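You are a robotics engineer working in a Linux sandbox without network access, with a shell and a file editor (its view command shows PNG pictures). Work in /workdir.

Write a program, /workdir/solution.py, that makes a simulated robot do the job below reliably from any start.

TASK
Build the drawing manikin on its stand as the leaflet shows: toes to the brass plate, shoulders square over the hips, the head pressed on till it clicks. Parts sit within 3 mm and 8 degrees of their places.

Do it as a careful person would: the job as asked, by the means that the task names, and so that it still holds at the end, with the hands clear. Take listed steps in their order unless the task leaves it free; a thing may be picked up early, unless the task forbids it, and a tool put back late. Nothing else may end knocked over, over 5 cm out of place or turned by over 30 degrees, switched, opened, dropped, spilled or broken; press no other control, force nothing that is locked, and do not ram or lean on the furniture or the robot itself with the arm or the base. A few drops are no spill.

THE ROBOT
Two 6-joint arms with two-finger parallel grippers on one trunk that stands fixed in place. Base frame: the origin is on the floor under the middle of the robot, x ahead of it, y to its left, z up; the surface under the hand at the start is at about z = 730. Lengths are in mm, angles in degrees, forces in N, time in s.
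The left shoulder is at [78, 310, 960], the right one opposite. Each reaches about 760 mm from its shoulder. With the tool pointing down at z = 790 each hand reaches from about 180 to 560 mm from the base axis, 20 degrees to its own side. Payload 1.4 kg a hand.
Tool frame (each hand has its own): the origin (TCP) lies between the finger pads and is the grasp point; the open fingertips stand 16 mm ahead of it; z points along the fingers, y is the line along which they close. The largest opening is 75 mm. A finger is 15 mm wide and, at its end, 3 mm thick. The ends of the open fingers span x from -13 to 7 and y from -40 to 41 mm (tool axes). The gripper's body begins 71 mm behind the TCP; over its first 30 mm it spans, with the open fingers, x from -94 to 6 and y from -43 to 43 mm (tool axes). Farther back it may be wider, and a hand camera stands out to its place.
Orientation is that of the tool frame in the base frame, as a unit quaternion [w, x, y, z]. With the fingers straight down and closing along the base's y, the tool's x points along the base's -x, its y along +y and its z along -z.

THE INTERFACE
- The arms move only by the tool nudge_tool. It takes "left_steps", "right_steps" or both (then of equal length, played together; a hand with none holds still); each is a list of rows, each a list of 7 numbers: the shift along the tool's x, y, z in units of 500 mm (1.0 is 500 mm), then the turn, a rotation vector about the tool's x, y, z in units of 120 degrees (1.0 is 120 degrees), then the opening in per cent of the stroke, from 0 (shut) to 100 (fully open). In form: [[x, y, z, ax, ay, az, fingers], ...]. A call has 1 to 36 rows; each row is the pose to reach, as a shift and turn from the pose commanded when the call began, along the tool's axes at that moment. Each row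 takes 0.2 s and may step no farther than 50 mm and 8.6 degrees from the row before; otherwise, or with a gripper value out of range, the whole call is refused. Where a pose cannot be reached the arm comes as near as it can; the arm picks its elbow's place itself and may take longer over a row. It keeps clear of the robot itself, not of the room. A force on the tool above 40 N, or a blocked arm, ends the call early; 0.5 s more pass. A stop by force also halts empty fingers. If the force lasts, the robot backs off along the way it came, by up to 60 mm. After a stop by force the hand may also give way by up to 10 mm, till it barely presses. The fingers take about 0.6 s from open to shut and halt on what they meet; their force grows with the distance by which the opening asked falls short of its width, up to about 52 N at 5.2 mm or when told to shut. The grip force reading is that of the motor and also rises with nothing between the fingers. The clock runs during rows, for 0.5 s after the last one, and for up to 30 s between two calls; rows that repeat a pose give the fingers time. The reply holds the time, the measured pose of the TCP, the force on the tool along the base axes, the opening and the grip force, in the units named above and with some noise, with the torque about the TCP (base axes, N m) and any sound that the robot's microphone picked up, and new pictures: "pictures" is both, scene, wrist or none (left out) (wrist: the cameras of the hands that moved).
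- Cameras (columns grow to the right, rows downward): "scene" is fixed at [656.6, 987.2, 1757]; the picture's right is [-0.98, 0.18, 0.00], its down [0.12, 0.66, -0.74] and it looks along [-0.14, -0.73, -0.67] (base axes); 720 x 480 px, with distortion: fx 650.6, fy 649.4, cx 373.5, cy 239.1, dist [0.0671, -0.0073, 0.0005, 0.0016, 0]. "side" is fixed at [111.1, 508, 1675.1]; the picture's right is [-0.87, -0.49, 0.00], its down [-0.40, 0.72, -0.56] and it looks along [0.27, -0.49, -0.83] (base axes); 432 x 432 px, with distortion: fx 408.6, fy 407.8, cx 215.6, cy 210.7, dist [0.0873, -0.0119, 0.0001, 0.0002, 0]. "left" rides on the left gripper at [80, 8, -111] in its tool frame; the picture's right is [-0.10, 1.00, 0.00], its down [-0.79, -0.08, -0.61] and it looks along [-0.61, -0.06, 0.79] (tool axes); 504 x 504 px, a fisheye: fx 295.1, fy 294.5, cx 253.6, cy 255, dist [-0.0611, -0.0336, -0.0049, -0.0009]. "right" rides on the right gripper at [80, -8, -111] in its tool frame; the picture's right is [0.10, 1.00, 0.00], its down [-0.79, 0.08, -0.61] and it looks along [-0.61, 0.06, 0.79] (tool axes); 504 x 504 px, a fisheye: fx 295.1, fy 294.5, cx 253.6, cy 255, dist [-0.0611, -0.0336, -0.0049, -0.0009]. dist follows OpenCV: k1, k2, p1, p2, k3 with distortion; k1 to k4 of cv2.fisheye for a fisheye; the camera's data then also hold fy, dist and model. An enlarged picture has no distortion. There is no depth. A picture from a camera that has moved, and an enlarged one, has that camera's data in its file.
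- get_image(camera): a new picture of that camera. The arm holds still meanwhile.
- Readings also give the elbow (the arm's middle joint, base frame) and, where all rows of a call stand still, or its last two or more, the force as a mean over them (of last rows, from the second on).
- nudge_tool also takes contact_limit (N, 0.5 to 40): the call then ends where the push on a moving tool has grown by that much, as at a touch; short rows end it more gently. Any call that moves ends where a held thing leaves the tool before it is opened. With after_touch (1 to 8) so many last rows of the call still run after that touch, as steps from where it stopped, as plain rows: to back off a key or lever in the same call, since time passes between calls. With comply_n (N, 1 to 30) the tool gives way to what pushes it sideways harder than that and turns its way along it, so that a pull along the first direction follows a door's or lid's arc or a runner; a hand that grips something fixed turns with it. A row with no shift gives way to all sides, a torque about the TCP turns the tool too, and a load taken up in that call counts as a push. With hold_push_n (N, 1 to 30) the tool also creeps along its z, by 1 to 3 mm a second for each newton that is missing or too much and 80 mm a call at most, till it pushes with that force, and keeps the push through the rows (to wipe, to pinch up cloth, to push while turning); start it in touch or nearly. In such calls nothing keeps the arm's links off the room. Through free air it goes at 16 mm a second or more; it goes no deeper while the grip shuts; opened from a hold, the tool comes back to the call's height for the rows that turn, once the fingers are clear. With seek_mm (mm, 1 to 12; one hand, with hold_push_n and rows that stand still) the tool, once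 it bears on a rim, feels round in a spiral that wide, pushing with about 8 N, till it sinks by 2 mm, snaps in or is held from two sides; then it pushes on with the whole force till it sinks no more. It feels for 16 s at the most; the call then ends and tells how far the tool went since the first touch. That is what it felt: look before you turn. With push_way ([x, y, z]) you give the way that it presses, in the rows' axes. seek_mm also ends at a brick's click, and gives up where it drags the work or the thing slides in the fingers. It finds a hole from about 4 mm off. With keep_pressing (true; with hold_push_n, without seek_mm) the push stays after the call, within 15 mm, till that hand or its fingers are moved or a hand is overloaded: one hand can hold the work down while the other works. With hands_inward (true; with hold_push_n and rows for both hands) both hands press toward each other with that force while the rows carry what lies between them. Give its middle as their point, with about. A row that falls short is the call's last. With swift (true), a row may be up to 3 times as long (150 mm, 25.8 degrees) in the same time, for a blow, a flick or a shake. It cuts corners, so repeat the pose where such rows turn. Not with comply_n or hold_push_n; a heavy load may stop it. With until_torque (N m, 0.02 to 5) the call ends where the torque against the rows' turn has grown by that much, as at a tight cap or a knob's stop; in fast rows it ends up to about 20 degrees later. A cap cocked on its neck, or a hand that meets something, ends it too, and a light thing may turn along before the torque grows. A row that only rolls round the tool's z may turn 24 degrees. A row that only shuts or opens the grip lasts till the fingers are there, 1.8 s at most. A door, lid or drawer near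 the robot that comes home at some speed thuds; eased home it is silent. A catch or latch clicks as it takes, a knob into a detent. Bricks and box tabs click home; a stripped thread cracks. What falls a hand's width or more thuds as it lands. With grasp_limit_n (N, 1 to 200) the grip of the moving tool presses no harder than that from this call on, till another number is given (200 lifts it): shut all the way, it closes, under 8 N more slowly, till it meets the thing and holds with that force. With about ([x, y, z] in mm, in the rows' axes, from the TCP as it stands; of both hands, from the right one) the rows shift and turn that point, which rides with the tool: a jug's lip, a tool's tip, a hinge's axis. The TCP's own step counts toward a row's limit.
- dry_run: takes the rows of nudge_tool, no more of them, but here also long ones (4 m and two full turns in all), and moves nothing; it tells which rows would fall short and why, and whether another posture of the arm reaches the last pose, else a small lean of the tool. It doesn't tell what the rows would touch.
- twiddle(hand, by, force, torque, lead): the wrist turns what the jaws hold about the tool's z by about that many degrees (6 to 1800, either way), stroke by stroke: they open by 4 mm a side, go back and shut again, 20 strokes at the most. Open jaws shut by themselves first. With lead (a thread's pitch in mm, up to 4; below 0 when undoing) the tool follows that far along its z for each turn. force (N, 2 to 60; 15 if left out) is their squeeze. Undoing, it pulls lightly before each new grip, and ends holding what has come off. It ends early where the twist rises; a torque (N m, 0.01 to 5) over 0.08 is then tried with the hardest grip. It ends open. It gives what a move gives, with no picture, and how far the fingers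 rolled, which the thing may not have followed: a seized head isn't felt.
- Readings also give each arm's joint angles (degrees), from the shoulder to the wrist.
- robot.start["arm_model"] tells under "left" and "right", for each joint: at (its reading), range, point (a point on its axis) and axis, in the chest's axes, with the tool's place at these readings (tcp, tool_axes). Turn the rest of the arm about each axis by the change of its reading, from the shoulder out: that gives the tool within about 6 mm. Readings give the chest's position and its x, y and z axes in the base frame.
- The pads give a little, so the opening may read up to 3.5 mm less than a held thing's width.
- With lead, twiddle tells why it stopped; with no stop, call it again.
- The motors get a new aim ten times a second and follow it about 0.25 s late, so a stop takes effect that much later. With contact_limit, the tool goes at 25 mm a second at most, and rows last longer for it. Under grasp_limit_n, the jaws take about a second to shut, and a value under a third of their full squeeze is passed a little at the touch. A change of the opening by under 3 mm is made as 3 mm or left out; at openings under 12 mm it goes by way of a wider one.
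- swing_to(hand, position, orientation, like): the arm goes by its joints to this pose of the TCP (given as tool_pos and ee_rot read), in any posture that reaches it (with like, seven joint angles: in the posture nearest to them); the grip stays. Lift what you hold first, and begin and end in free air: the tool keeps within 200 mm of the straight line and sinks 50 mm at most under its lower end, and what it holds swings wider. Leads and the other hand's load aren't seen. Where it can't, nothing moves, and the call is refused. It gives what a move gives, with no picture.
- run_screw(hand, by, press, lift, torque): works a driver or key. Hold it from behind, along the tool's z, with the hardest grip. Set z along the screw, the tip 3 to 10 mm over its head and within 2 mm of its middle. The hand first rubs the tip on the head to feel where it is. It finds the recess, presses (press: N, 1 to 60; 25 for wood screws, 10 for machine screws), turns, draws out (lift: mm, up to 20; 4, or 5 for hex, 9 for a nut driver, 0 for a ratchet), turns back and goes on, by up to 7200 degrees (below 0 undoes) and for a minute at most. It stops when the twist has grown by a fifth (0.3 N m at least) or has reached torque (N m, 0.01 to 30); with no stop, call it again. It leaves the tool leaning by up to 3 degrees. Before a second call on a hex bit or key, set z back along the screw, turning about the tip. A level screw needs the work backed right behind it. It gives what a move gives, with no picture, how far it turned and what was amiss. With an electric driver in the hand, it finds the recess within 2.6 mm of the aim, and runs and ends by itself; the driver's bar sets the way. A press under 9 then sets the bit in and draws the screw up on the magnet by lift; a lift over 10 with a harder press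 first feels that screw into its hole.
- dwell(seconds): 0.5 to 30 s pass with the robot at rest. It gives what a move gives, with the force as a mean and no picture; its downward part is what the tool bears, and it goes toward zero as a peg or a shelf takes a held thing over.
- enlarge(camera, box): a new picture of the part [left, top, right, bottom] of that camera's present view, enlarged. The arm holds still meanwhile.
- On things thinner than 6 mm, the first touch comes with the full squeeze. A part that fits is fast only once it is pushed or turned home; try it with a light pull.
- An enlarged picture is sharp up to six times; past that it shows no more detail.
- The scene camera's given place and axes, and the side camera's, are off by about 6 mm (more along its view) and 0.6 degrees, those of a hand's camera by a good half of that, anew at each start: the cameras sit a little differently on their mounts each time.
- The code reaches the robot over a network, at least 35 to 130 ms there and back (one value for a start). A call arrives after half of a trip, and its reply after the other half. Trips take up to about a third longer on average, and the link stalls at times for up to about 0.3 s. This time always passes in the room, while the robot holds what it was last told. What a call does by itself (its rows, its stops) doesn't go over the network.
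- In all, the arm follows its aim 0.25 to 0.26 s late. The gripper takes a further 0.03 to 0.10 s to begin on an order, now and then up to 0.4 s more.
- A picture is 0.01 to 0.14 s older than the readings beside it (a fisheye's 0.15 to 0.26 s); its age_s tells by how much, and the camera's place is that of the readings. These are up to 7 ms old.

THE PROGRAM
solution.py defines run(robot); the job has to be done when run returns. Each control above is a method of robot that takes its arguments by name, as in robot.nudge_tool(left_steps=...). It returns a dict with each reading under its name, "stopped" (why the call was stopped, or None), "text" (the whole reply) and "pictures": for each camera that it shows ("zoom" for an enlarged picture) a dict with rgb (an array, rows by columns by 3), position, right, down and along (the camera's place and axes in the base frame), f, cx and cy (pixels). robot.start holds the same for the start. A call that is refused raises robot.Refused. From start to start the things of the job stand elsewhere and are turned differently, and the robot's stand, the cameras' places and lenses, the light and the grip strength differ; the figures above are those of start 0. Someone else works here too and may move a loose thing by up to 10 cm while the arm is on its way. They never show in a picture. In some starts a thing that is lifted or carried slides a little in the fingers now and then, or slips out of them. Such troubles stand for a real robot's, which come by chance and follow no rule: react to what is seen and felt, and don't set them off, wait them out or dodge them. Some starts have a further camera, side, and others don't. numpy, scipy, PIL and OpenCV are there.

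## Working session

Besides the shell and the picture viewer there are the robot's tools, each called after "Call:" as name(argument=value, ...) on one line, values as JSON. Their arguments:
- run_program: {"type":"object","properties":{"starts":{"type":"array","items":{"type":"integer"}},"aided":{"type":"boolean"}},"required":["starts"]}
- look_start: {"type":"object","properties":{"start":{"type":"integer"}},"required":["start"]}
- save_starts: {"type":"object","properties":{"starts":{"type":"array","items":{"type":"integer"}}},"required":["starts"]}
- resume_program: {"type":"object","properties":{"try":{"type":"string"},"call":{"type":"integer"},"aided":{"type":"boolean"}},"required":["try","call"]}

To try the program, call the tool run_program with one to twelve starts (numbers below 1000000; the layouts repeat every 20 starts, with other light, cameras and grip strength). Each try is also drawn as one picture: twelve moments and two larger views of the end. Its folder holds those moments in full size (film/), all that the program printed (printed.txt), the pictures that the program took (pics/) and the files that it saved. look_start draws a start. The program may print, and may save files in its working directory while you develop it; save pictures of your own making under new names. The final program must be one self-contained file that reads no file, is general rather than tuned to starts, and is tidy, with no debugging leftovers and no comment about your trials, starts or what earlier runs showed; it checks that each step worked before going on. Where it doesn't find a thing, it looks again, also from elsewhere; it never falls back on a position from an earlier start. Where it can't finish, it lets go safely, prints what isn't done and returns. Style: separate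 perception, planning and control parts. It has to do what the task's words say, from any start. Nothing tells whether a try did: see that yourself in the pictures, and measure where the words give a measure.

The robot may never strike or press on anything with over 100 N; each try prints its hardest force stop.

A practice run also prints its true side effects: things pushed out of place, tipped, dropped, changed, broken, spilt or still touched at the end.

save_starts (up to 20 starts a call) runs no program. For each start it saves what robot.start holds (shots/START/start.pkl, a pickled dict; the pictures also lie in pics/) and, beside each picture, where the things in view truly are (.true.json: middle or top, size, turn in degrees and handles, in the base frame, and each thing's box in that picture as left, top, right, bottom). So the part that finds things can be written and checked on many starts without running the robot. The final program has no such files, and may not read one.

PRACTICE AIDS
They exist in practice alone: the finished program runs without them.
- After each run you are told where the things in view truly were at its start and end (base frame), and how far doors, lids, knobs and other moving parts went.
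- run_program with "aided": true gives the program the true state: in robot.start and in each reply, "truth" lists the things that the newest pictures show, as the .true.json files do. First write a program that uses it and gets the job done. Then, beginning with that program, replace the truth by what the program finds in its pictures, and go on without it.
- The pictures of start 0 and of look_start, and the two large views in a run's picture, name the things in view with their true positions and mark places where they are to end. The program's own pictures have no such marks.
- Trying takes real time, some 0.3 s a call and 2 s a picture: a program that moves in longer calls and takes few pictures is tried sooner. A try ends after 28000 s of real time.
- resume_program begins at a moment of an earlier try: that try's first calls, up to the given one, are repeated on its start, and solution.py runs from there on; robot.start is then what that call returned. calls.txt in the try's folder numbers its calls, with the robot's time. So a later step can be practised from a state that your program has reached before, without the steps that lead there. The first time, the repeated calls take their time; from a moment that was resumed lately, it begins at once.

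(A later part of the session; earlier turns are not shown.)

Call:
run_program(starts=[0,1,2,3,4,5,6,7,8,9,10,11])

```text
start 0: the program ran to its end; ended at 4605 s after 1526 calls; force stops 0; side effects: none; picture: runs/033_start0/film.png
truly, at the start (base frame, mm): manikin shin middle [544.0, 136.0, 792.0], turned -90.0 degrees; manikin thigh middle [555.0, 199.0, 788.0], turned -90.0 degrees; manikin upper arm middle [455.0, 136.0, 776.0], turned -90.0 degrees; manikin forearm middle [455.0, 201.0, 770.0], turned -90.0 degrees; manikin hand middle [455.0, 266.0, 764.0], turned -90.0 degrees; manikin shin middle [544.0, -94.0, 792.0], turned -90.0 degrees; manikin thigh middle [555.0, -157.0, 788.0], turned -90.0 degrees; manikin upper arm middle [455.0, -94.0, 776.0], turned -90.0 degrees; manikin forearm middle [455.0, -159.0, 770.0], turned -90.0 degrees; manikin hand middle [455.0, -224.0, 764.0], turned -90.0 degrees; manikin hips middle [555.0, 276.0, 777.0], turned -90.0 degrees; manikin waist middle [373.0, 171.0, 751.0], turned -90.0 degrees; manikin chest middle [555.0, -264.0, 785.0], turned -90.0 degrees; manikin head middle [373.0, -129.0, 764.0], turned 180.0 degrees; rinsing cup middle [375.0, 441.0, 763.0], turned -90.0 degrees; clamp knob middle [365.0, 536.0, 750.0], turned 180.0 degrees
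truly, at the end (base frame, mm): manikin shin middle [510.0, 39.0, 814.0], turned -88.0 degrees; manikin thigh middle [520.0, 39.0, 896.0], turned -114.0 degrees; manikin upper arm middle [521.0, 82.0, 1071.0], turned -90.0 degrees; manikin forearm middle [521.0, 108.0, 1112.0], turned -75.0 degrees; manikin hand middle [521.0, 128.0, 1141.0], turned -94.0 degrees; manikin shin middle [510.0, 3.0, 814.0], turned -91.0 degrees; manikin thigh middle [520.0, 3.0, 896.0], turned -46.0 degrees; manikin upper arm middle [520.0, -40.0, 1071.0], turned -87.0 degrees; manikin forearm middle [519.0, -66.0, 1112.0], turned -105.0 degrees; manikin hand middle [519.0, -86.0, 1142.0], turned -88.0 degrees; manikin hips middle [520.0, 21.0, 963.0], turned -90.0 degrees; manikin waist middle [520.0, 21.0, 973.0], turned -104.0 degrees; manikin chest middle [520.0, 21.0, 1025.0], turned -90.0 degrees; manikin head middle [520.0, 21.0, 1076.0], turned -135.0 degrees; rinsing cup middle [375.0, 441.0, 763.0], turned -90.0 degrees; canvas clamp middle [487.0, 481.0, 753.0], turned -90.0 degrees
right shin: dropped on purpose
right thigh: dropped on purpose
left thigh: dropped on purpose
The manikin is built.

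start 1: the program ran to its end; ended at 4420 s after 1440 calls; force stops 0; side effects: none; picture: runs/033_start1/film.png
truly, at the start (base frame, mm): manikin shin middle [544.0, 136.0, 792.0], turned -90.0 degrees; manikin thigh middle [555.0, 199.0, 788.0], turned -90.0 degrees; manikin upper arm middle [455.0, 136.0, 776.0], turned -90.0 degrees; manikin forearm middle [455.0, 201.0, 770.0], turned -90.0 degrees; manikin hand middle [455.0, 266.0, 764.0], turned -90.0 degrees; manikin shin middle [544.0, -94.0, 792.0], turned -90.0 degrees; manikin thigh middle [555.0, -157.0, 788.0], turned -90.0 degrees; manikin upper arm middle [455.0, -94.0, 776.0], turned -90.0 degrees; manikin forearm middle [455.0, -159.0, 770.0], turned -90.0 degrees; manikin hand middle [455.0, -224.0, 764.0], turned -90.0 degrees; manikin hips middle [555.0, 276.0, 777.0], turned -90.0 degrees; manikin waist middle [373.0, 171.0, 751.0], turned -90.0 degrees; manikin chest middle [555.0, -264.0, 785.0], turned -90.0 degrees; manikin head middle [373.0, -129.0, 764.0], turned 180.0 degrees; rinsing cup middle [375.0, 441.0, 763.0], turned -90.0 degrees; clamp knob middle [365.0, 536.0, 750.0], turned 180.0 degrees
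truly, at the end (base frame, mm): manikin shin middle [509.0, 39.0, 814.0], turned -89.0 degrees; manikin thigh middle [520.0, 39.0, 896.0], turned -120.0 degrees; manikin upper arm middle [519.0, -40.0, 1071.0], turned -144.0 degrees; manikin forearm middle [521.0, 108.0, 1112.0], turned -68.0 degrees; manikin hand middle [521.0, 128.0, 1141.0], turned -89.0 degrees; manikin shin middle [509.0, 3.0, 814.0], turned -90.0 degrees; manikin thigh middle [520.0, 3.0, 896.0], turned -31.0 degrees; manikin upper arm middle [520.0, 82.0, 1071.0], turned -42.0 degrees; manikin forearm middle [519.0, -66.0, 1112.0], turned -57.0 degrees; manikin hand middle [519.0, -86.0, 1142.0], turned -88.0 degrees; manikin hips middle [520.0, 21.0, 963.0], turned -90.0 degrees; manikin waist middle [520.0, 21.0, 973.0], turned -105.0 degrees; manikin chest middle [520.0, 21.0, 1025.0], turned -91.0 degrees; manikin head middle [520.0, 21.0, 1076.0], turned -136.0 degrees; rinsing cup middle [375.0, 441.0, 763.0], turned -90.0 degrees; canvas clamp middle [487.0, 481.0, 753.0], turned -90.0 degrees
hips: dropped on purpose
right upper arm: dropped on purpose
left forearm: dropped on purpose
The manikin is built.

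start 2: the program ran to its end; ended at 4880 s after 1523 calls; force stops 0; side effects: none; picture: runs/033_start2/film.png
truly, at the start (base frame, mm): manikin shin middle [544.0, 136.0, 792.0], turned -90.0 degrees; manikin thigh middle [555.0, 199.0, 788.0], turned -90.0 degrees; manikin upper arm middle [455.0, 136.0, 776.0], turned -90.0 degrees; manikin forearm middle [455.0, 201.0, 770.0], turned -90.0 degrees; manikin hand middle [455.0, 266.0, 764.0], turned -90.0 degrees; manikin shin middle [544.0, -94.0, 792.0], turned -90.0 degrees; manikin thigh middle [555.0, -157.0, 788.0], turned -90.0 degrees; manikin upper arm middle [455.0, -94.0, 776.0], turned -90.0 degrees; manikin forearm middle [455.0, -159.0, 770.0], turned -90.0 degrees; manikin hand middle [455.0, -224.0, 764.0], turned -90.0 degrees; manikin hips middle [555.0, 276.0, 777.0], turned -90.0 degrees; manikin waist middle [373.0, 171.0, 751.0], turned -90.0 degrees; manikin chest middle [555.0, -264.0, 785.0], turned -90.0 degrees; manikin head middle [373.0, -129.0, 764.0], turned 180.0 degrees; rinsing cup middle [375.0, 441.0, 763.0], turned -90.0 degrees; clamp knob middle [365.0, 536.0, 750.0], turned 180.0 degrees
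truly, at the end (base frame, mm): manikin shin middle [509.0, 39.0, 814.0], turned -90.0 degrees; manikin thigh middle [520.0, 39.0, 896.0], turned -121.0 degrees; manikin upper arm middle [520.0, -40.0, 1071.0], turned -13.0 degrees; manikin forearm middle [519.0, 108.0, 1111.0], turned -72.0 degrees; manikin hand middle [519.0, 128.0, 1141.0], turned -92.0 degrees; manikin shin middle [509.0, 3.0, 814.0], turned -90.0 degrees; manikin thigh middle [520.0, 3.0, 896.0], turned -31.0 degrees; manikin upper arm middle [520.0, 82.0, 1071.0], turned -44.0 degrees; manikin forearm middle [520.0, -66.0, 1112.0], turned -56.0 degrees; manikin hand middle [520.0, -86.0, 1142.0], turned -89.0 degrees; manikin hips middle [520.0, 21.0, 963.0], turned -90.0 degrees; manikin waist middle [520.0, 21.0, 973.0], turned -106.0 degrees; manikin chest middle [520.0, 21.0, 1025.0], turned -90.0 degrees; manikin head middle [520.0, 21.0, 1076.0], turned -179.0 degrees; rinsing cup middle [375.0, 441.0, 763.0], turned -90.0 degrees; canvas clamp middle [487.0, 481.0, 753.0], turned -90.0 degrees
hips: dropped on purpose
hips: the hips is not where it was
hips: the hips is not where it was
right upper arm: dropped on purpose
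left forearm: dropped on purpose
The manikin is built.

start 3: the program ran to its end; ended at 5175 s after 1598 calls; force stops 0; side effects: none; picture: runs/033_start3/film.png
truly, at the start (base frame, mm): manikin shin middle [544.0, 136.0, 792.0], turned -90.0 degrees; manikin thigh middle [555.0, 199.0, 788.0], turned -90.0 degrees; manikin upper arm middle [455.0, 136.0, 776.0], turned -90.0 degrees; manikin forearm middle [455.0, 201.0, 770.0], turned -90.0 degrees; manikin hand middle [455.0, 266.0, 764.0], turned -90.0 degrees; manikin shin middle [544.0, -94.0, 792.0], turned -90.0 degrees; manikin thigh middle [555.0, -157.0, 788.0], turned -90.0 degrees; manikin upper arm middle [455.0, -94.0, 776.0], turned -90.0 degrees; manikin forearm middle [455.0, -159.0, 770.0], turned -90.0 degrees; manikin hand middle [455.0, -224.0, 764.0], turned -90.0 degrees; manikin hips middle [555.0, 276.0, 777.0], turned -90.0 degrees; manikin waist middle [373.0, 171.0, 751.0], turned -90.0 degrees; manikin chest middle [555.0, -264.0, 785.0], turned -90.0 degrees; manikin head middle [373.0, -129.0, 764.0], turned 180.0 degrees; rinsing cup middle [375.0, 441.0, 763.0], turned -90.0 degrees; clamp knob middle [365.0, 536.0, 750.0], turned 180.0 degrees
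truly, at the end (base frame, mm): manikin shin middle [509.0, 38.0, 814.0], turned -90.0 degrees; manikin thigh middle [520.0, 38.0, 896.0], turned -120.0 degrees; manikin upper arm middle [520.0, 81.0, 1071.0], turned -89.0 degrees; manikin forearm middle [520.0, 108.0, 1112.0], turned -74.0 degrees; manikin hand middle [520.0, 128.0, 1141.0], turned -91.0 degrees; manikin shin middle [509.0, 2.0, 814.0], turned -90.0 degrees; manikin thigh middle [520.0, 2.0, 896.0], turned -30.0 degrees; manikin upper arm middle [519.0, -41.0, 1071.0], turned -91.0 degrees; manikin forearm middle [519.0, -67.0, 1112.0], turned -108.0 degrees; manikin hand middle [519.0, -87.0, 1142.0], turned -89.0 degrees; manikin hips middle [520.0, 20.0, 963.0], turned -90.0 degrees; manikin waist middle [520.0, 20.0, 973.0], turned -55.0 degrees; manikin chest middle [520.0, 20.0, 1025.0], turned -90.0 degrees; manikin head middle [520.0, 20.0, 1076.0], turned -135.0 degrees; rinsing cup middle [375.0, 441.0, 763.0], turned -90.0 degrees; canvas clamp middle [487.0, 481.0, 753.0], turned -90.0 degrees
right thigh: dropped on purpose
hips: dropped on purpose
waist: the waist is not where it was
waist: dropped on purpose
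The manikin is built.

start 4: the program ran to its end; ended at 5064 s after 1611 calls; force stops 0; side effects: none; picture: runs/033_start4/film.png
truly, at the start (base frame, mm): manikin shin middle [544.0, 136.0, 792.0], turned -90.0 degrees; manikin thigh middle [555.0, 199.0, 788.0], turned -90.0 degrees; manikin upper arm middle [455.0, 136.0, 776.0], turned -90.0 degrees; manikin forearm middle [455.0, 201.0, 770.0], turned -90.0 degrees; manikin hand middle [455.0, 266.0, 764.0], turned -90.0 degrees; manikin shin middle [544.0, -94.0, 792.0], turned -90.0 degrees; manikin thigh middle [555.0, -157.0, 788.0], turned -90.0 degrees; manikin upper arm middle [455.0, -94.0, 776.0], turned -90.0 degrees; manikin forearm middle [455.0, -159.0, 770.0], turned -90.0 degrees; manikin hand middle [455.0, -224.0, 764.0], turned -90.0 degrees; manikin hips middle [555.0, 276.0, 777.0], turned -90.0 degrees; manikin waist middle [373.0, 171.0, 751.0], turned -90.0 degrees; manikin chest middle [555.0, -264.0, 785.0], turned -90.0 degrees; manikin head middle [373.0, -129.0, 764.0], turned 180.0 degrees; rinsing cup middle [375.0, 441.0, 763.0], turned -90.0 degrees; clamp knob middle [365.0, 536.0, 750.0], turned 180.0 degrees
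truly, at the end (base frame, mm): manikin shin middle [509.0, 39.0, 814.0], turned -90.0 degrees; manikin thigh middle [520.0, 39.0, 896.0], turned -105.0 degrees; manikin upper arm middle [520.0, 82.0, 1071.0], turned -95.0 degrees; manikin forearm middle [520.0, 108.0, 1111.0], turned -82.0 degrees; manikin hand middle [520.0, 128.0, 1141.0], turned -97.0 degrees; manikin shin middle [509.0, 3.0, 814.0], turned -89.0 degrees; manikin thigh middle [520.0, 3.0, 896.0], turned -17.0 degrees; manikin upper arm middle [519.0, -40.0, 1071.0], turned -145.0 degrees; manikin forearm middle [518.0, -66.0, 1112.0], turned 177.0 degrees; manikin hand middle [518.0, -86.0, 1142.0], turned -89.0 degrees; manikin hips middle [520.0, 21.0, 963.0], turned -90.0 degrees; manikin waist middle [520.0, 21.0, 973.0], turned -128.0 degrees; manikin chest middle [520.0, 21.0, 1025.0], turned -91.0 degrees; manikin head middle [520.0, 21.0, 1076.0], turned 165.0 degrees; rinsing cup middle [375.0, 441.0, 763.0], turned -90.0 degrees; canvas clamp middle [487.0, 481.0, 753.0], turned -90.0 degrees
left upper arm: dropped on purpose
left forearm: dropped on purpose
left hand: dropped on purpose
The manikin is built.

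start 5: the program ran to its end; ended at 1009 s after 342 calls; force stops 0; side effects: none; picture: runs/033_start5/film.png
truly, at the start (base frame, mm): manikin shin middle [544.0, 136.0, 792.0], turned -90.0 degrees; manikin thigh middle [555.0, 199.0, 788.0], turned -90.0 degrees; manikin upper arm middle [455.0, 136.0, 776.0], turned -90.0 degrees; manikin forearm middle [455.0, 201.0, 770.0], turned -90.0 degrees; manikin hand middle [455.0, 266.0, 764.0], turned -90.0 degrees; manikin shin middle [544.0, -94.0, 792.0], turned -90.0 degrees; manikin thigh middle [555.0, -157.0, 788.0], turned -90.0 degrees; manikin upper arm middle [455.0, -94.0, 776.0], turned -90.0 degrees; manikin forearm middle [455.0, -159.0, 770.0], turned -90.0 degrees; manikin hand middle [455.0, -224.0, 764.0], turned -90.0 degrees; manikin hips middle [555.0, 276.0, 777.0], turned -90.0 degrees; manikin waist middle [373.0, 171.0, 751.0], turned -90.0 degrees; manikin chest middle [555.0, -264.0, 785.0], turned -90.0 degrees; manikin head middle [373.0, -129.0, 764.0], turned 180.0 degrees; rinsing cup middle [375.0, 441.0, 763.0], turned -90.0 degrees; clamp knob middle [365.0, 536.0, 750.0], turned 180.0 degrees
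truly, at the end (base frame, mm): manikin shin middle [510.0, 39.0, 814.0], turned -90.0 degrees; manikin thigh middle [555.0, 199.0, 788.0], turned -90.0 degrees; manikin upper arm middle [455.0, 136.0, 776.0], turned -90.0 degrees; manikin forearm middle [455.0, 201.0, 770.0], turned -90.0 degrees; manikin hand middle [455.0, 266.0, 764.0], turned -90.0 degrees; manikin shin middle [568.0, -167.0, 753.0], turned -66.0 degrees; manikin thigh middle [555.0, -157.0, 788.0], turned -91.0 degrees; manikin upper arm middle [455.0, -94.0, 776.0], turned -90.0 degrees; manikin forearm middle [455.0, -159.0, 770.0], turned -90.0 degrees; manikin hand middle [455.0, -224.0, 764.0], turned -90.0 degrees; manikin hips middle [555.0, 276.0, 777.0], turned -90.0 degrees; manikin waist middle [373.0, 171.0, 751.0], turned -90.0 degrees; manikin chest middle [555.0, -264.0, 785.0], turned -90.0 degrees; manikin head middle [373.0, -129.0, 764.0], turned 180.0 degrees; rinsing cup middle [375.0, 441.0, 763.0], turned -90.0 degrees; canvas clamp middle [487.0, 481.0, 753.0], turned -90.0 degrees
left shin: dropped on purpose
left shin: no shin is to be seen
left shin: no hand can take the shin as it lies
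left shin: no shin is to be seen
left shin: no shin is to be seen
left shin: no shin is to be seen
Stopped: the left shin could not be put on.
Not done: left shin, right thigh, left thigh, hips, waist, chest, head, right upper arm, left upper arm, right forearm, left forearm, right hand, left hand

start 6: the program ran to its end; ended at 9780 s after 2447 calls; force stops 5, the hardest at 40 N; side effects: none; picture: runs/033_start6/film.png
truly, at the start (base frame, mm): manikin shin middle [544.0, 136.0, 792.0], turned -90.0 degrees; manikin thigh middle [555.0, 199.0, 788.0], turned -90.0 degrees; manikin upper arm middle [455.0, 136.0, 776.0], turned -90.0 degrees; manikin forearm middle [455.0, 201.0, 770.0], turned -90.0 degrees; manikin hand middle [455.0, 266.0, 764.0], turned -90.0 degrees; manikin shin middle [544.0, -94.0, 792.0], turned -90.0 degrees; manikin thigh middle [555.0, -157.0, 788.0], turned -90.0 degrees; manikin upper arm middle [455.0, -94.0, 776.0], turned -90.0 degrees; manikin forearm middle [455.0, -159.0, 770.0], turned -90.0 degrees; manikin hand middle [455.0, -224.0, 764.0], turned -90.0 degrees; manikin hips middle [555.0, 276.0, 777.0], turned -90.0 degrees; manikin waist middle [373.0, 171.0, 751.0], turned -90.0 degrees; manikin chest middle [555.0, -264.0, 785.0], turned -90.0 degrees; manikin head middle [373.0, -129.0, 764.0], turned 180.0 degrees; rinsing cup middle [375.0, 441.0, 763.0], turned -90.0 degrees; clamp knob middle [365.0, 536.0, 750.0], turned 180.0 degrees
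truly, at the end (base frame, mm): manikin shin middle [509.0, 39.0, 814.0], turned -90.0 degrees; manikin thigh middle [520.0, 39.0, 896.0], turned -118.0 degrees; manikin upper arm middle [520.0, 81.0, 1071.0], turned -90.0 degrees; manikin forearm middle [455.0, 201.0, 770.0], turned -90.0 degrees; manikin hand middle [455.0, 266.0, 764.0], turned -90.0 degrees; manikin shin middle [509.0, 3.0, 814.0], turned -91.0 degrees; manikin thigh middle [520.0, 3.0, 896.0], turned -56.0 degrees; manikin upper arm middle [399.0, -9.0, 776.0], turned -31.0 degrees; manikin forearm middle [455.0, -159.0, 770.0], turned -90.0 degrees; manikin hand middle [455.0, -224.0, 764.0], turned -90.0 degrees; manikin hips middle [520.0, 21.0, 963.0], turned -90.0 degrees; manikin waist middle [520.0, 21.0, 973.0], turned -105.0 degrees; manikin chest middle [520.0, 21.0, 1025.0], turned -90.0 degrees; manikin head middle [520.0, 21.0, 1076.0], turned -91.0 degrees; rinsing cup middle [375.0, 441.0, 763.0], turned -90.0 degrees; canvas clamp middle [487.0, 481.0, 753.0], turned -90.0 degrees
left thigh: dropped on purpose
left thigh: the right arm was stopped: stopped in row 2 (right hand): the held thing left the tool; the commanded pose is now the measured one
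hips: the fingers do not come to stand around the hips
hips: the left arm was stopped: stopped in row 2 (left hand): the force on the tool passed its limit at 40 N (the readings are from after the stop); the commanded pose is now the measured one
hips: the left arm was stopped: stopped in row 6 (left hand): the force on the tool passed its limit at 40 N (the readings are from after the stop); the commanded pose is now the measured one
Clearing the hands: the left arm was stopped: stopped in row 5 (left hand): the force on the tool passed its limit at 40 N (the readings are from after the stop); the commanded pose is now the measured one
Clearing the hands: the left arm was stopped: stopped in row 4 (left hand): the force on the tool passed its limit at 40 N (the readings are from after the stop); the commanded pose is now the measured one
hips: the left arm was stopped: stopped in row 5 (left hand): the force on the tool passed its limit at 40 N (the readings are from after the stop); the commanded pose is now the measured one
chest: the fingers do not come to stand around the chest
head: dropped on purpose
left upper arm: dropped on purpose
left upper arm: the fingers do not come to stand around the upper arm
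left upper arm: the fingers do not come to stand around the upper arm
left upper arm: the fingers do not come to stand around the upper arm
left upper arm: the fingers do not come to stand around the upper arm
left upper arm: the left upper arm does not go onto its pin
Stopped: the left upper arm could not be put on.
Not done: left upper arm, right forearm, left forearm, right hand, left hand

start 7: the program ran to its end; ended at 5773 s after 1690 calls; force stops 0; side effects: none; picture: runs/033_start7/film.png
truly, at the start (base frame, mm): manikin shin middle [544.0, 136.0, 792.0], turned -90.0 degrees; manikin thigh middle [555.0, 199.0, 788.0], turned -90.0 degrees; manikin upper arm middle [455.0, 136.0, 776.0], turned -90.0 degrees; manikin forearm middle [455.0, 201.0, 770.0], turned -90.0 degrees; manikin hand middle [455.0, 266.0, 764.0], turned -90.0 degrees; manikin shin middle [544.0, -94.0, 792.0], turned -90.0 degrees; manikin thigh middle [555.0, -157.0, 788.0], turned -90.0 degrees; manikin upper arm middle [455.0, -94.0, 776.0], turned -90.0 degrees; manikin forearm middle [455.0, -159.0, 770.0], turned -90.0 degrees; manikin hand middle [455.0, -224.0, 764.0], turned -90.0 degrees; manikin hips middle [555.0, 276.0, 777.0], turned -90.0 degrees; manikin waist middle [373.0, 171.0, 751.0], turned -90.0 degrees; manikin chest middle [555.0, -264.0, 785.0], turned -90.0 degrees; manikin head middle [373.0, -129.0, 764.0], turned 180.0 degrees; rinsing cup middle [375.0, 441.0, 763.0], turned -90.0 degrees; clamp knob middle [365.0, 536.0, 750.0], turned 180.0 degrees
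truly, at the end (base frame, mm): manikin shin middle [510.0, 39.0, 814.0], turned -90.0 degrees; manikin thigh middle [521.0, 39.0, 896.0], turned -104.0 degrees; manikin upper arm middle [522.0, 82.0, 1071.0], turned -78.0 degrees; manikin forearm middle [519.0, -66.0, 1112.0], turned 55.0 degrees; manikin hand middle [523.0, 128.0, 1141.0], turned -90.0 degrees; manikin shin middle [510.0, 3.0, 814.0], turned -90.0 degrees; manikin thigh middle [521.0, 3.0, 896.0], turned -29.0 degrees; manikin upper arm middle [520.0, -40.0, 1071.0], turned -86.0 degrees; manikin forearm middle [522.0, 108.0, 1112.0], turned -29.0 degrees; manikin hand middle [519.0, -86.0, 1142.0], turned -89.0 degrees; manikin hips middle [521.0, 21.0, 963.0], turned -90.0 degrees; manikin waist middle [521.0, 21.0, 973.0], turned -68.0 degrees; manikin chest middle [521.0, 21.0, 1025.0], turned -91.0 degrees; manikin head middle [521.0, 21.0, 1076.0], turned -135.0 degrees; rinsing cup middle [375.0, 441.0, 763.0], turned -90.0 degrees; canvas clamp middle [487.0, 481.0, 753.0], turned -90.0 degrees
waist: dropped on purpose
right upper arm: dropped on purpose
right forearm: dropped on purpose
right forearm: the left hand finds no clear way
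left forearm: the fingers do not come to stand around the forearm
The manikin is built.

start 8: the program ran to its end; ended at 2845 s after 867 calls; force stops 0; side effects: none; picture: runs/033_start8/film.png
truly, at the start (base frame, mm): manikin shin middle [544.0, 136.0, 792.0], turned -90.0 degrees; manikin thigh middle [555.0, 199.0, 788.0], turned -90.0 degrees; manikin upper arm middle [455.0, 136.0, 776.0], turned -90.0 degrees; manikin forearm middle [455.0, 201.0, 770.0], turned -90.0 degrees; manikin hand middle [455.0, 266.0, 764.0], turned -90.0 degrees; manikin shin middle [544.0, -94.0, 792.0], turned -90.0 degrees; manikin thigh middle [555.0, -157.0, 788.0], turned -90.0 degrees; manikin upper arm middle [455.0, -94.0, 776.0], turned -90.0 degrees; manikin forearm middle [455.0, -159.0, 770.0], turned -90.0 degrees; manikin hand middle [455.0, -224.0, 764.0], turned -90.0 degrees; manikin hips middle [555.0, 276.0, 777.0], turned -90.0 degrees; manikin waist middle [373.0, 171.0, 751.0], turned -90.0 degrees; manikin chest middle [555.0, -264.0, 785.0], turned -90.0 degrees; manikin head middle [373.0, -129.0, 764.0], turned 180.0 degrees; rinsing cup middle [375.0, 441.0, 763.0], turned -90.0 degrees; clamp knob middle [365.0, 536.0, 750.0], turned 180.0 degrees
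truly, at the end (base frame, mm): manikin shin middle [510.0, 40.0, 814.0], turned -90.0 degrees; manikin thigh middle [521.0, 40.0, 896.0], turned -120.0 degrees; manikin upper arm middle [456.0, 137.0, 776.0], turned -90.0 degrees; manikin forearm middle [456.0, 202.0, 770.0], turned -90.0 degrees; manikin hand middle [456.0, 267.0, 764.0], turned -90.0 degrees; manikin shin middle [510.0, 4.0, 814.0], turned -90.0 degrees; manikin thigh middle [521.0, 4.0, 896.0], turned -29.0 degrees; manikin upper arm middle [456.0, -93.0, 776.0], turned -90.0 degrees; manikin forearm middle [456.0, -158.0, 770.0], turned -90.0 degrees; manikin hand middle [456.0, -223.0, 764.0], turned -64.0 degrees; manikin hips middle [521.0, 22.0, 963.0], turned -90.0 degrees; manikin waist middle [520.0, 22.0, 973.0], turned -113.0 degrees; manikin chest middle [521.0, 21.0, 1025.0], turned 90.0 degrees; manikin head middle [423.0, -123.0, 757.0], turned 88.0 degrees; rinsing cup middle [375.0, 441.0, 763.0], turned -90.0 degrees; canvas clamp middle [487.0, 481.0, 753.0], turned -90.0 degrees
right shin: dropped on purpose
chest: dropped on purpose
head: dropped on purpose
head: no hand can take the head as it lies
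head: no hand can take the head as it lies
head: the right arm was stopped: stopped in row 6 (right hand): the held thing left the tool; the commanded pose is now the measured one
head: no hand can take the head as it lies
head: no hand can take the head as it lies
Stopped: the head could not be put on.
Not done: head, right upper arm, left upper arm, right forearm, left forearm, right hand, left hand

start 9: the program ran to its end; ended at 4329 s after 1423 calls; force stops 0; side effects: none; picture: runs/033_start9/film.png
truly, at the start (base frame, mm): manikin shin middle [544.0, 136.0, 792.0], turned -90.0 degrees; manikin thigh middle [555.0, 199.0, 788.0], turned -90.0 degrees; manikin upper arm middle [455.0, 136.0, 776.0], turned -90.0 degrees; manikin forearm middle [455.0, 201.0, 770.0], turned -90.0 degrees; manikin hand middle [455.0, 266.0, 764.0], turned -90.0 degrees; manikin shin middle [544.0, -94.0, 792.0], turned -90.0 degrees; manikin thigh middle [555.0, -157.0, 788.0], turned -90.0 degrees; manikin upper arm middle [455.0, -94.0, 776.0], turned -90.0 degrees; manikin forearm middle [455.0, -159.0, 770.0], turned -90.0 degrees; manikin hand middle [455.0, -224.0, 764.0], turned -90.0 degrees; manikin hips middle [555.0, 276.0, 777.0], turned -90.0 degrees; manikin waist middle [373.0, 171.0, 751.0], turned -90.0 degrees; manikin chest middle [555.0, -264.0, 785.0], turned -90.0 degrees; manikin head middle [373.0, -129.0, 764.0], turned 180.0 degrees; rinsing cup middle [375.0, 441.0, 763.0], turned -90.0 degrees; clamp knob middle [365.0, 536.0, 750.0], turned 180.0 degrees
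truly, at the end (base frame, mm): manikin shin middle [509.0, 39.0, 814.0], turned -89.0 degrees; manikin thigh middle [520.0, 39.0, 896.0], turned -119.0 degrees; manikin upper arm middle [519.0, 82.0, 1071.0], turned -90.0 degrees; manikin forearm middle [519.0, 108.0, 1112.0], turned -71.0 degrees; manikin hand middle [519.0, 128.0, 1142.0], turned -91.0 degrees; manikin shin middle [509.0, 3.0, 814.0], turned -91.0 degrees; manikin thigh middle [520.0, 3.0, 896.0], turned -29.0 degrees; manikin upper arm middle [520.0, -41.0, 1071.0], turned -89.0 degrees; manikin forearm middle [520.0, -67.0, 1112.0], turned -106.0 degrees; manikin hand middle [519.0, -87.0, 1142.0], turned -88.0 degrees; manikin hips middle [520.0, 21.0, 963.0], turned -90.0 degrees; manikin waist middle [520.0, 21.0, 973.0], turned -103.0 degrees; manikin chest middle [520.0, 20.0, 1025.0], turned -90.0 degrees; manikin head middle [520.0, 20.0, 1076.0], turned -43.0 degrees; rinsing cup middle [375.0, 441.0, 763.0], turned -90.0 degrees; canvas clamp middle [487.0, 481.0, 753.0], turned -90.0 degrees
left shin: dropped on purpose
hips: dropped on purpose
head: dropped on purpose
The manikin is built.

start 10: the program ran to its end; ended at 4429 s after 1464 calls; force stops 0; side effects: none; picture: runs/033_start10/film.png
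truly, at the start (base frame, mm): manikin shin middle [544.0, 136.0, 792.0], turned -90.0 degrees; manikin thigh middle [555.0, 199.0, 788.0], turned -90.0 degrees; manikin upper arm middle [455.0, 136.0, 776.0], turned -90.0 degrees; manikin forearm middle [455.0, 201.0, 770.0], turned -90.0 degrees; manikin hand middle [455.0, 266.0, 764.0], turned -90.0 degrees; manikin shin middle [544.0, -94.0, 792.0], turned -90.0 degrees; manikin thigh middle [555.0, -157.0, 788.0], turned -90.0 degrees; manikin upper arm middle [455.0, -94.0, 776.0], turned -90.0 degrees; manikin forearm middle [455.0, -159.0, 770.0], turned -90.0 degrees; manikin hand middle [455.0, -224.0, 764.0], turned -90.0 degrees; manikin hips middle [555.0, 276.0, 777.0], turned -90.0 degrees; manikin waist middle [373.0, 171.0, 751.0], turned -90.0 degrees; manikin chest middle [555.0, -264.0, 785.0], turned -90.0 degrees; manikin head middle [373.0, -129.0, 764.0], turned 180.0 degrees; rinsing cup middle [375.0, 441.0, 763.0], turned -90.0 degrees; clamp knob middle [365.0, 536.0, 750.0], turned 180.0 degrees
truly, at the end (base frame, mm): manikin shin middle [510.0, 39.0, 814.0], turned -90.0 degrees; manikin thigh middle [520.0, 39.0, 896.0], turned -120.0 degrees; manikin upper arm middle [521.0, 82.0, 1071.0], turned -79.0 degrees; manikin forearm middle [520.0, -66.0, 1112.0], turned -2.0 degrees; manikin hand middle [522.0, 129.0, 1141.0], turned -92.0 degrees; manikin shin middle [510.0, 3.0, 814.0], turned -90.0 degrees; manikin thigh middle [520.0, 3.0, 896.0], turned -30.0 degrees; manikin upper arm middle [520.0, -40.0, 1071.0], turned -93.0 degrees; manikin forearm middle [521.0, 108.0, 1111.0], turned -28.0 degrees; manikin hand middle [519.0, -86.0, 1142.0], turned -88.0 degrees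; manikin hips middle [520.0, 21.0, 963.0], turned -90.0 degrees; manikin waist middle [520.0, 21.0, 973.0], turned -68.0 degrees; manikin chest middle [520.0, 21.0, 1025.0], turned -90.0 degrees; manikin head middle [520.0, 21.0, 1076.0], turned -137.0 degrees; rinsing cup middle [375.0, 441.0, 763.0], turned -90.0 degrees; canvas clamp middle [487.0, 481.0, 753.0], turned -90.0 degrees
waist: dropped on purpose
right upper arm: dropped on purpose
right forearm: dropped on purpose
right forearm: the left hand finds no clear way
The manikin is built.

start 11: the program ran to its end; ended at 1337 s after 482 calls; force stops 0; side effects: none; picture: runs/033_start11/film.png
truly, at the start (base frame, mm): manikin shin middle [544.0, 136.0, 792.0], turned -90.0 degrees; manikin thigh middle [555.0, 199.0, 788.0], turned -90.0 degrees; manikin upper arm middle [455.0, 136.0, 776.0], turned -90.0 degrees; manikin forearm middle [455.0, 201.0, 770.0], turned -90.0 degrees; manikin hand middle [455.0, 266.0, 764.0], turned -90.0 degrees; manikin shin middle [544.0, -94.0, 792.0], turned -90.0 degrees; manikin thigh middle [555.0, -157.0, 788.0], turned -90.0 degrees; manikin upper arm middle [455.0, -94.0, 776.0], turned -90.0 degrees; manikin forearm middle [455.0, -159.0, 770.0], turned -90.0 degrees; manikin hand middle [455.0, -224.0, 764.0], turned -90.0 degrees; manikin hips middle [555.0, 276.0, 777.0], turned -90.0 degrees; manikin waist middle [373.0, 171.0, 751.0], turned -90.0 degrees; manikin chest middle [555.0, -264.0, 785.0], turned -90.0 degrees; manikin head middle [373.0, -129.0, 764.0], turned 180.0 degrees; rinsing cup middle [375.0, 441.0, 763.0], turned -90.0 degrees; clamp knob middle [365.0, 536.0, 750.0], turned 180.0 degrees
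truly, at the end (base frame, mm): manikin shin middle [509.0, 39.0, 814.0], turned -89.0 degrees; manikin thigh middle [520.0, 39.0, 896.0], turned -121.0 degrees; manikin upper arm middle [455.0, 136.0, 776.0], turned -90.0 degrees; manikin forearm middle [455.0, 201.0, 770.0], turned -90.0 degrees; manikin hand middle [455.0, 266.0, 764.0], turned -90.0 degrees; manikin shin middle [509.0, 3.0, 814.0], turned -90.0 degrees; manikin thigh middle [393.0, -1.0, 788.0], turned 30.0 degrees; manikin upper arm middle [455.0, -94.0, 776.0], turned -90.0 degrees; manikin forearm middle [455.0, -159.0, 770.0], turned -91.0 degrees; manikin hand middle [455.0, -224.0, 764.0], turned -90.0 degrees; manikin hips middle [555.0, 276.0, 777.0], turned -90.0 degrees; manikin waist middle [373.0, 171.0, 751.0], turned -90.0 degrees; manikin chest middle [555.0, -264.0, 785.0], turned -90.0 degrees; manikin head middle [373.0, -129.0, 764.0], turned 180.0 degrees; rinsing cup middle [375.0, 441.0, 763.0], turned -90.0 degrees; canvas clamp middle [487.0, 481.0, 753.0], turned -90.0 degrees
left thigh: dropped on purpose
left thigh: the left hand finds no clear way
left thigh: the left hand finds no clear way
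left thigh: the left arm was stopped: out of reach
left thigh: the left arm was stopped: out of reach
left thigh: the left arm was stopped: out of reach
Stopped: the left thigh could not be put on.
Not done: left thigh, hips, waist, chest, head, right upper arm, left upper arm, right forearm, left forearm, right hand, left hand
```

```bash
cd /workdir; cat s2.txt; awk '/===== right thigh/{f=1} /===== hips/{f=0} f' runs/033_start6/log.txt | grep -v "^      fit" | cut -c1-230 | head -120
```

```text
right shin       [574. 130.] pin->140 FAIL 356
right shin       [543. 129.] pin->130 detour left (-90, 75) 8.6 to [350. -32. 751.] 135 [0.7 0.7 0. ] 202
left shin        [563. -86.] pin->170 FAIL 306
left shin        [503. -99.] pin->-100 detour right (-90, 75) 5.0 to [436.  84. 751.] -45 [-0.7 -0.7  0. ] 537
right thigh      [507. 229.] pin->100 direct left (0, 90) 1.7 4
right thigh      [514. 166.] pin->0 direct left (0, 90) 1.3 1
left thigh       [ 538. -133.] pin->20 detour right (0, 105) 5.1 to [347. -24. 753.] 0 [1.  0.  0.1] 33
left thigh       [ 565. -154.] pin->20 detour right (0, 105) 2.3 to [347. -24. 753.] 0 [1.  0.  0.1] 38
hips             [516. 242.] pin->80 direct left (0, 90) 2.7 2
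hips             [493. 268.] pin->-150 detour left (0, 75) 2.2 to [369. -28. 763.] -135 [ 0.7  0.7 -0.2] 42
chest            [ 564. -208.] pin->-130 detour right (15, 75) 2.4 to [393.  16. 742.] 135 [0. 0. 1.] 62
chest            [ 538. -203.] pin->180 detour right (-30, 75) 1.8 to [393.  -4. 742.] 0 [0. 0. 1.] 47
head             [ 401. -186.] pin->100 direct right (0, 57) 2.0 1
head             [ 407. -137.] pin->-110 detour left (15, 105) 8.0 to [378. -19. 754.] 45 [0.7 0.7 0.1] 16
right upper arm  [494. 130.] pin->70 direct left (0, 72) 4.2 2
right upper arm  [491. 103.] pin->-10 FAIL 22
left upper arm   [387.  27.] pin->-90 direct left (0, 80) 4.1 2
left upper arm   [437. -49.] pin->-30 direct right (0, 80) 6.4 1
right forearm    [455. 152.] pin->170 detour left (0, 75) 8.0 to [373. -24. 752.] -135 [ 0.7  0.7 -0.1] 15
right forearm    [380. 190.] pin->-10 direct left (0, 80) 3.3 1
left forearm     [ 419. -146.] pin->170 detour right (0, 75) 2.3 to [413. -24. 752.] -45 [-0.7  0.7 -0.1] 16
left forearm     [ 439. -143.] pin->-160 detour right (0, 75) 7.3 to [413. -24. 752.] -45 [-0.7  0.7 -0.1] 19
right hand       [404. 279.] pin->140 detour left (0, 75) 9.4 to [408.  11. 750.] 45 [-0.7 -0.7 -0.1] 34
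right hand       [424. 201.] pin->-30 direct left (0, 90) 5.2 16
left hand        [ 406. -255.] pin->140 direct right (0, 64) 11.4 14
left hand        [ 413. -197.] pin->80 direct right (0, 80) 4.5 1
(-90, 50) 235.00000000000009
(0, 50) 289.99999999999983
(-60, 50) 290.00000000000045
(30, 50) 234.9999999999998
(-60, 50) 290.00000000000034
(30, 62) 190.00000000000034
  fill t=960.6 c=311 ===== right thigh real 699 cpu 70 None
  PLAN left thigh [ 543. -155.  744.] tilt 0 right (15, 50) 0.2 None 7
  creep t=1034.2 c=329 [ 0.21 -0.69 -0.65]
  take_hold t=1039.4 c=333 right width 25.2 27 39.2
  pick t=1041.8 c=335 (15, 50) off [-0.78 -0.08 -1.36] inhand [ 1.04 -0.47  0.02 -0.68 -0.96  0.  ] m 1.0 
  fetch t=1041.8 c=335
DROP left thigh [ 545. -145.  829.]
  !mount Trouble dropped on purpose
   STOPPED 1046.5 stopped in row 2 (right hand): the held thing left the tool; the commanded pose is now the measured one 4.4 []
  !recover Trouble the right arm was stopped: stopped in row 2 (right hand): the held thing left the tool; the commanded pose is now the measured one
  recover t=1050.8 c=342
  bring t=1060.7 c=345 (43, 60) 0.6 [ 32.  18. 103.  -2.  81.  -9.] watch (-45, 63)
  measure_at t=1061.6 c=348 left thigh [-4.88 -2.77 32.79 -1.56 -0.33  0.  ] gap 18.8 m 0.95 lean [ 0.1 -0.1 -0.1] own [ 1.9 -0.7 -0.  -1.2 -0.5  0. ] 
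  measure_at t=1065.0 c=352 left thigh [ 0.16 -1.29 19.23 -0.11  0.08  0.  ] gap 5.2 m 0.98 lean [ 0.2  0.  -0.2] own [ 2.2 -0.7 -0.1 -1.3 -0.6  0. ] 
  creep t=1129.1 c=366 [ 0.21 -0.4   0.19]
  measure_at t=1129.9 c=369 left thigh [ 1.62 -1.73 15.65 -1.43 -0.88  0.  ] gap 1.7 m 0.98 lean [ 0.2  0.2 -0.1] own [ 4.2 -2.6 -0.  -2.5 -1.8  0. ] 
  creep t=1250.1 c=394 [-0.1   0.3   0.19]
  measure_at t=1250.9 c=397 left thigh [ 0.29 -0.39 15.52 -1.77 -1.07  0.  ] gap 1.5 m 0.96 lean [ 0.3  0.2 -0.1] own [ 4.6 -3.   0.  -2.8 -2.1  0. ] 
  creep t=1336.3 c=417 [-0.2   0.13  0.09]
  measure_at t=1337.2 c=420 left thigh [ 0.23 -0.08 10.99 -1.89 -1.08  0.  ] gap -3.0 m 0.97 lean [ 0.4  0.3 -0.1] own [ 4.8 -3.   0.1 -2.8 -2.3  0. ] 
  engage t=1337.2 c=420
  measure_at t=1339.7 c=423 left thigh [ 0.14 -0.26  0.94 -0.68 -0.36  0.  ] gap -13.1 m 0.96 lean [ 0.4 -1.  -0.1] own [ 4.6 -3.2  0.  -2.8 -2.3  0. ] 
  lower t=1339.7 c=423
  measure_at t=1342.2 c=426 left thigh [ 0.06 -0.11  0.39 -0.01 -0.03  0.  ] gap -13.6 m 0.98 lean [ 0.2  0.2 -0.2] own [ 0.1 -0.1 -0.1 -0.  -0.   0. ] 
  let_go t=1342.2 c=426 IDEAL left thigh [('left th', [0.3, 0.1, 0.2, 0.0, 0.1, -1.0])]
  mount t=1342.2 c=426
  fill t=1353.2 c=429 ===== left thigh real 926 cpu 87 None
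  PLAN hips [541. 278. 744.] tilt 0 left (0, 42) 0.8 None 2
  creep t=1466.8 c=457 [-1.14  4.22 -2.55]
  creep t=1527.5 c=473 [-1.64  4.88 -2.51]
  creep t=1588.5 c=489 [-1.43  4.61 -1.28]
  creep t=1665.0 c=504 [-0.97  4.45 -1.26]
  !pick Trouble the fingers do not come to stand around the hips
  !fetch Trouble the fingers do not come to stand around the hips
  recover t=1676.7 c=510
  identify t=1679.8 c=513 [542. 280. 769.] hips:0.84 hips:0.60 upper arm:0.42 15
  survey t=1692.5 c=515 [] board 744.1 [('upper arm', 442, 138, 0), ('waist', 360, 173, 0), ('forearm', 442, 203, 0), ('hand', 442, 268, 1), ('stand', 507, 23, 0), ('head', 361, -127, 0), ('hand', 443, -222, 0), ('chest', 543, -26
  PLAN hips [542. 280. 744.] tilt 0 left (90, 42) 1.8 None 2
  creep t=1748.4 c=534 [ -9.42   4.32 -12.41]
   STOPPED 1770.2 stopped in row 2 (left hand): the force on the tool passed its limit at 40 N (the readings are from after the stop); the commanded pose is now the measured one 59.7 []
  !pick Trouble the left arm was stopped: stopped in row 2 (left hand): the force on the tool passed its limit at 40 N (the readings are from after the stop); the commanded pose is now the measured one
  !fetch Trouble the left arm was stopped: stopped in row 2 (left hand): the force on the tool passed its limit at 40 N (the readings are from after the stop); the commanded pose is now the measured one
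   STOPPED 1772.8 stopped in row 6 (left hand): the force on the tool passed its limit at 40 N (the readings are from after the stop); the commanded pose is now the measured one 59.7 []
  !recover Trouble the left arm was stopped: stopped in row 6 (left hand): the force on the tool passed its limit at 40 N (the readings are from after the stop); the commanded pose is now the measured one
   STOPPED 1777.5 stopped in row 5 (left hand): the force on the tool passed its limit at 40 N (the readings are from after the stop); the commanded pose is now the measured one 59.8 []
  !recover Trouble the left arm was stopped: stopped in row 5 (left hand): the force on the tool passed its limit at 40 N (the readings are from after the stop); the commanded pose is now the measured one
  put_away t=1778.3 c=559
   STOPPED 1779.9 stopped in row 4 (left hand): the force on the tool passed its limit at 40 N (the readings are from after the stop); the commanded pose is now the measured one 59.8 []
   STOPPED 1782.5 stopped in row 5 (left hand): the force on the tool passed its limit at 40 N (the readings are from after the stop); the commanded pose is now the measured one 59.8 []
  !recover Trouble the left arm was stopped: stopped in row 5 (left hand): the force on the tool passed its limit at 40 N (the readings are from after the stop); the commanded pose is now the measured one
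  recover t=1790.0 c=565
  identify t=1793.1 c=568 [580. 277. 769.] hips:0.82 hips:0.57 chest:0.46 15
  survey t=1806.6 c=570 [] board 744.1 [('upper arm', 442, 138, 0), ('waist', 360, 173, 0), ('forearm', 442, 203, 0), ('hand', 442, 268, 1), ('stand', 507, 23, 0), ('head', 361, -127, 0), ('hand', 443, -222, 0), ('chest', 543, -26
  PLAN hips [580. 278. 744.] tilt 0 left (0, 33) 3.0 None 2
  creep t=1921.1 c=598 [ 0.01  0.24 -0.14]
  take_hold t=1926.1 c=602 left width 60.7 63 39.9
  pick t=1928.6 c=606 (0, 33) off [-0.49 -0.56 -1.41] inhand [ 0.79  0.51 -0.03  0.02 -1.57 -0.26] m 0.67 
  fetch t=1928.6 c=606
  bring t=1942.2 c=609 (1, 32) 2.9 [ 36.  35.  59.  55. 107.  30.] watch (89, 50)
  measure_at t=1943.0 c=616 hips [-24.93  13.47  28.38   0.89   2.47  -0.28] gap 14.4 m 0.68 lean [-0.4  0.4  0.1] own [-0.7 -0.1 -0.   0.1  1.7  0.4] 
  measure_at t=1952.2 c=625 hips [ 0.12 -0.54 20.45 -0.08 -1.02 -0.24] gap 6.5 m 0.71 lean [-0.6  0.3  0.1] own [-0.4 -0.1 -0.   0.   0.7  0.1] 
  creep t=2077.9 c=652 [ 0.02 -0.14  0.65]
  measure_at t=2078.8 c=659 hips [ 0.4  -0.13 10.62  0.38 -0.06 -0.87] gap -3.4 m 0.61 lean [-1.1  0.4  0. ] own [-0.5 -0.1 -0.   0.   1.  -0.3] 
  engage t=2078.8 c=659
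  measure_at t=2083.9 c=666 hips [ 2.44 -0.12 -0.94  0.09 -0.87 -0.08] gap -14.9 m 0.42 lean [-1.  -0.4  0. ] own [ 0.7  0.  -0.5  0.2  0.5  0.5] 
  lower t=2083.9 c=666
  measure_at t=2088.6 c=669 hips [ 1.68 -0.22 -1.07  0.25  0.03  3.19] gap -15.1 m 0.76 lean [-1.6 -0.1 -0. ] own [ 1.1  0.1 -1.1  0.2  0.   2.6] 
  let_go t=2088.6 c=669 IDEAL hips [('hips', [0.1, -0.3, -1.1, 0.2, 0.0, 3.6])]
  take_hold t=2093.2 c=671 left width 60.5 61.7 39.7
  measure_at t=2093.2 c=677 hips [ 1.97 -0.23 -0.75 -0.11 -0.77  0.45] gap -14.8 m 0.58 lean [-1.6 -0.6 -0. ] own [ 0.2  0.3  0.3 -0.2 -0.8 -2.8] 
  measure_at t=2098.2 c=684 hips [ 3.51 -0.32 -1.17  0.2  -0.22  0.05] gap -15.2 m 0.56 lean [-3.   1.3 -0. ] own [ 1.1  0.3 -0.  -0.2 -1.2 -2.5] 
  lower t=2098.2 c=684
  measure_at t=2103.4 c=687 hips [ 1.7  -0.28 -1.62  0.03  1.01  2.58] gap -15.6 m 0.9 lean [-2.7  0.7 -0.1] own [ 2.  -0.8 -1.7  0.   1.   2.8] 
  let_go t=2103.4 c=687 IDEAL hips [('hips', [-1.0, 0.5, -1.7, 0.0, 1.0, 3.2])]
  take_hold t=2107.4 c=689 left width 60.5 61.7 40.2
  measure_at t=2107.4 c=691 hips [ 2.31 -0.17 -1.36  0.03 -0.97  0.38] gap -15.4 m 0.72 lean [-2.2  1.6 -0.2] own [ 1.4  0.4  0.1 -0.1 -2.  -2.3] 
  measure_at t=2110.4 c=694 hips [ 1.12 -0.11  2.72 -0.02  0.24 -0.08] gap -11.3 m 0.68 lean [-2.8  1.  -0.2] own [ 1.   0.3  0.2 -0.2 -1.7 -2.9] 
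  measure_at t=2113.2 c=697 hips [ 0.73 -0.09 -0.16  0.03 -0.39 -1.78] gap -14.2 m 0.71 lean [-0.3  1.3 -0.3] own [ 0.7  0.4  0.3 -0.2 -1.5 -3.6] 
  lower t=2113.2 c=697
  measure_at t=2115.9 c=700 hips [ 1.74 -0.13 -1.01 -0.21 -0.75 -0.33] gap -15.0 m 0.85 lean [-2.3  1.  -0.4] own [-0.3 -0.4 -1.1 -0.2 -0.7 -1. ] 
  let_go t=2115.9 c=700 IDEAL hips [('hips', [-0.6, 0.8, -1.4, -0.2, -0.7, 0.2])]
  take_hold t=2120.1 c=702 left width 60.5 61.7 40.0
  measure_at t=2120.1 c=704 hips [ 2.13 -0.24 -0.89 -0.3  -1.32  0.21] gap -14.9 m 0.72 lean [-2.3  1.2 -0.4] own [ 0.2  0.4  0.4 -0.1 -0.6  0.1] 
  measure_at t=2123.1 c=707 hips [ 0.94 -0.19  2.01  0.27  0.5  -0.19] gap -12.0 m 0.77 lean [-2.4  0.9 -0.5] own [-0.3  0.5  0.6 -0.1 -0.  -0.2] 
  measure_at t=2125.9 c=710 hips [ 1.42 -0.1  -0.65 -0.05 -1.09  0.18] gap -14.6 m 0.77 lean [-1.2  1.  -0.5] own [ 0.   0.5  0.5 -0.1 -0.8  0.2] 
  lower t=2125.9 c=710
  measure_at t=2128.5 c=713 hips [ 0.81 -0.14 -0.63 -0.25 -0.54  0.09] gap -14.6 m 0.92 lean [-2.1  0.9 -0.6] own [-0.2 -0.2 -0.7 -0.2 -0.5 -0.3] 
  let_go t=2128.5 c=713 IDEAL hips [('hips', [-1.3, 0.8, -1.2, -0.2, -0.5, 0.2])]
  mount t=2128.5 c=713
```

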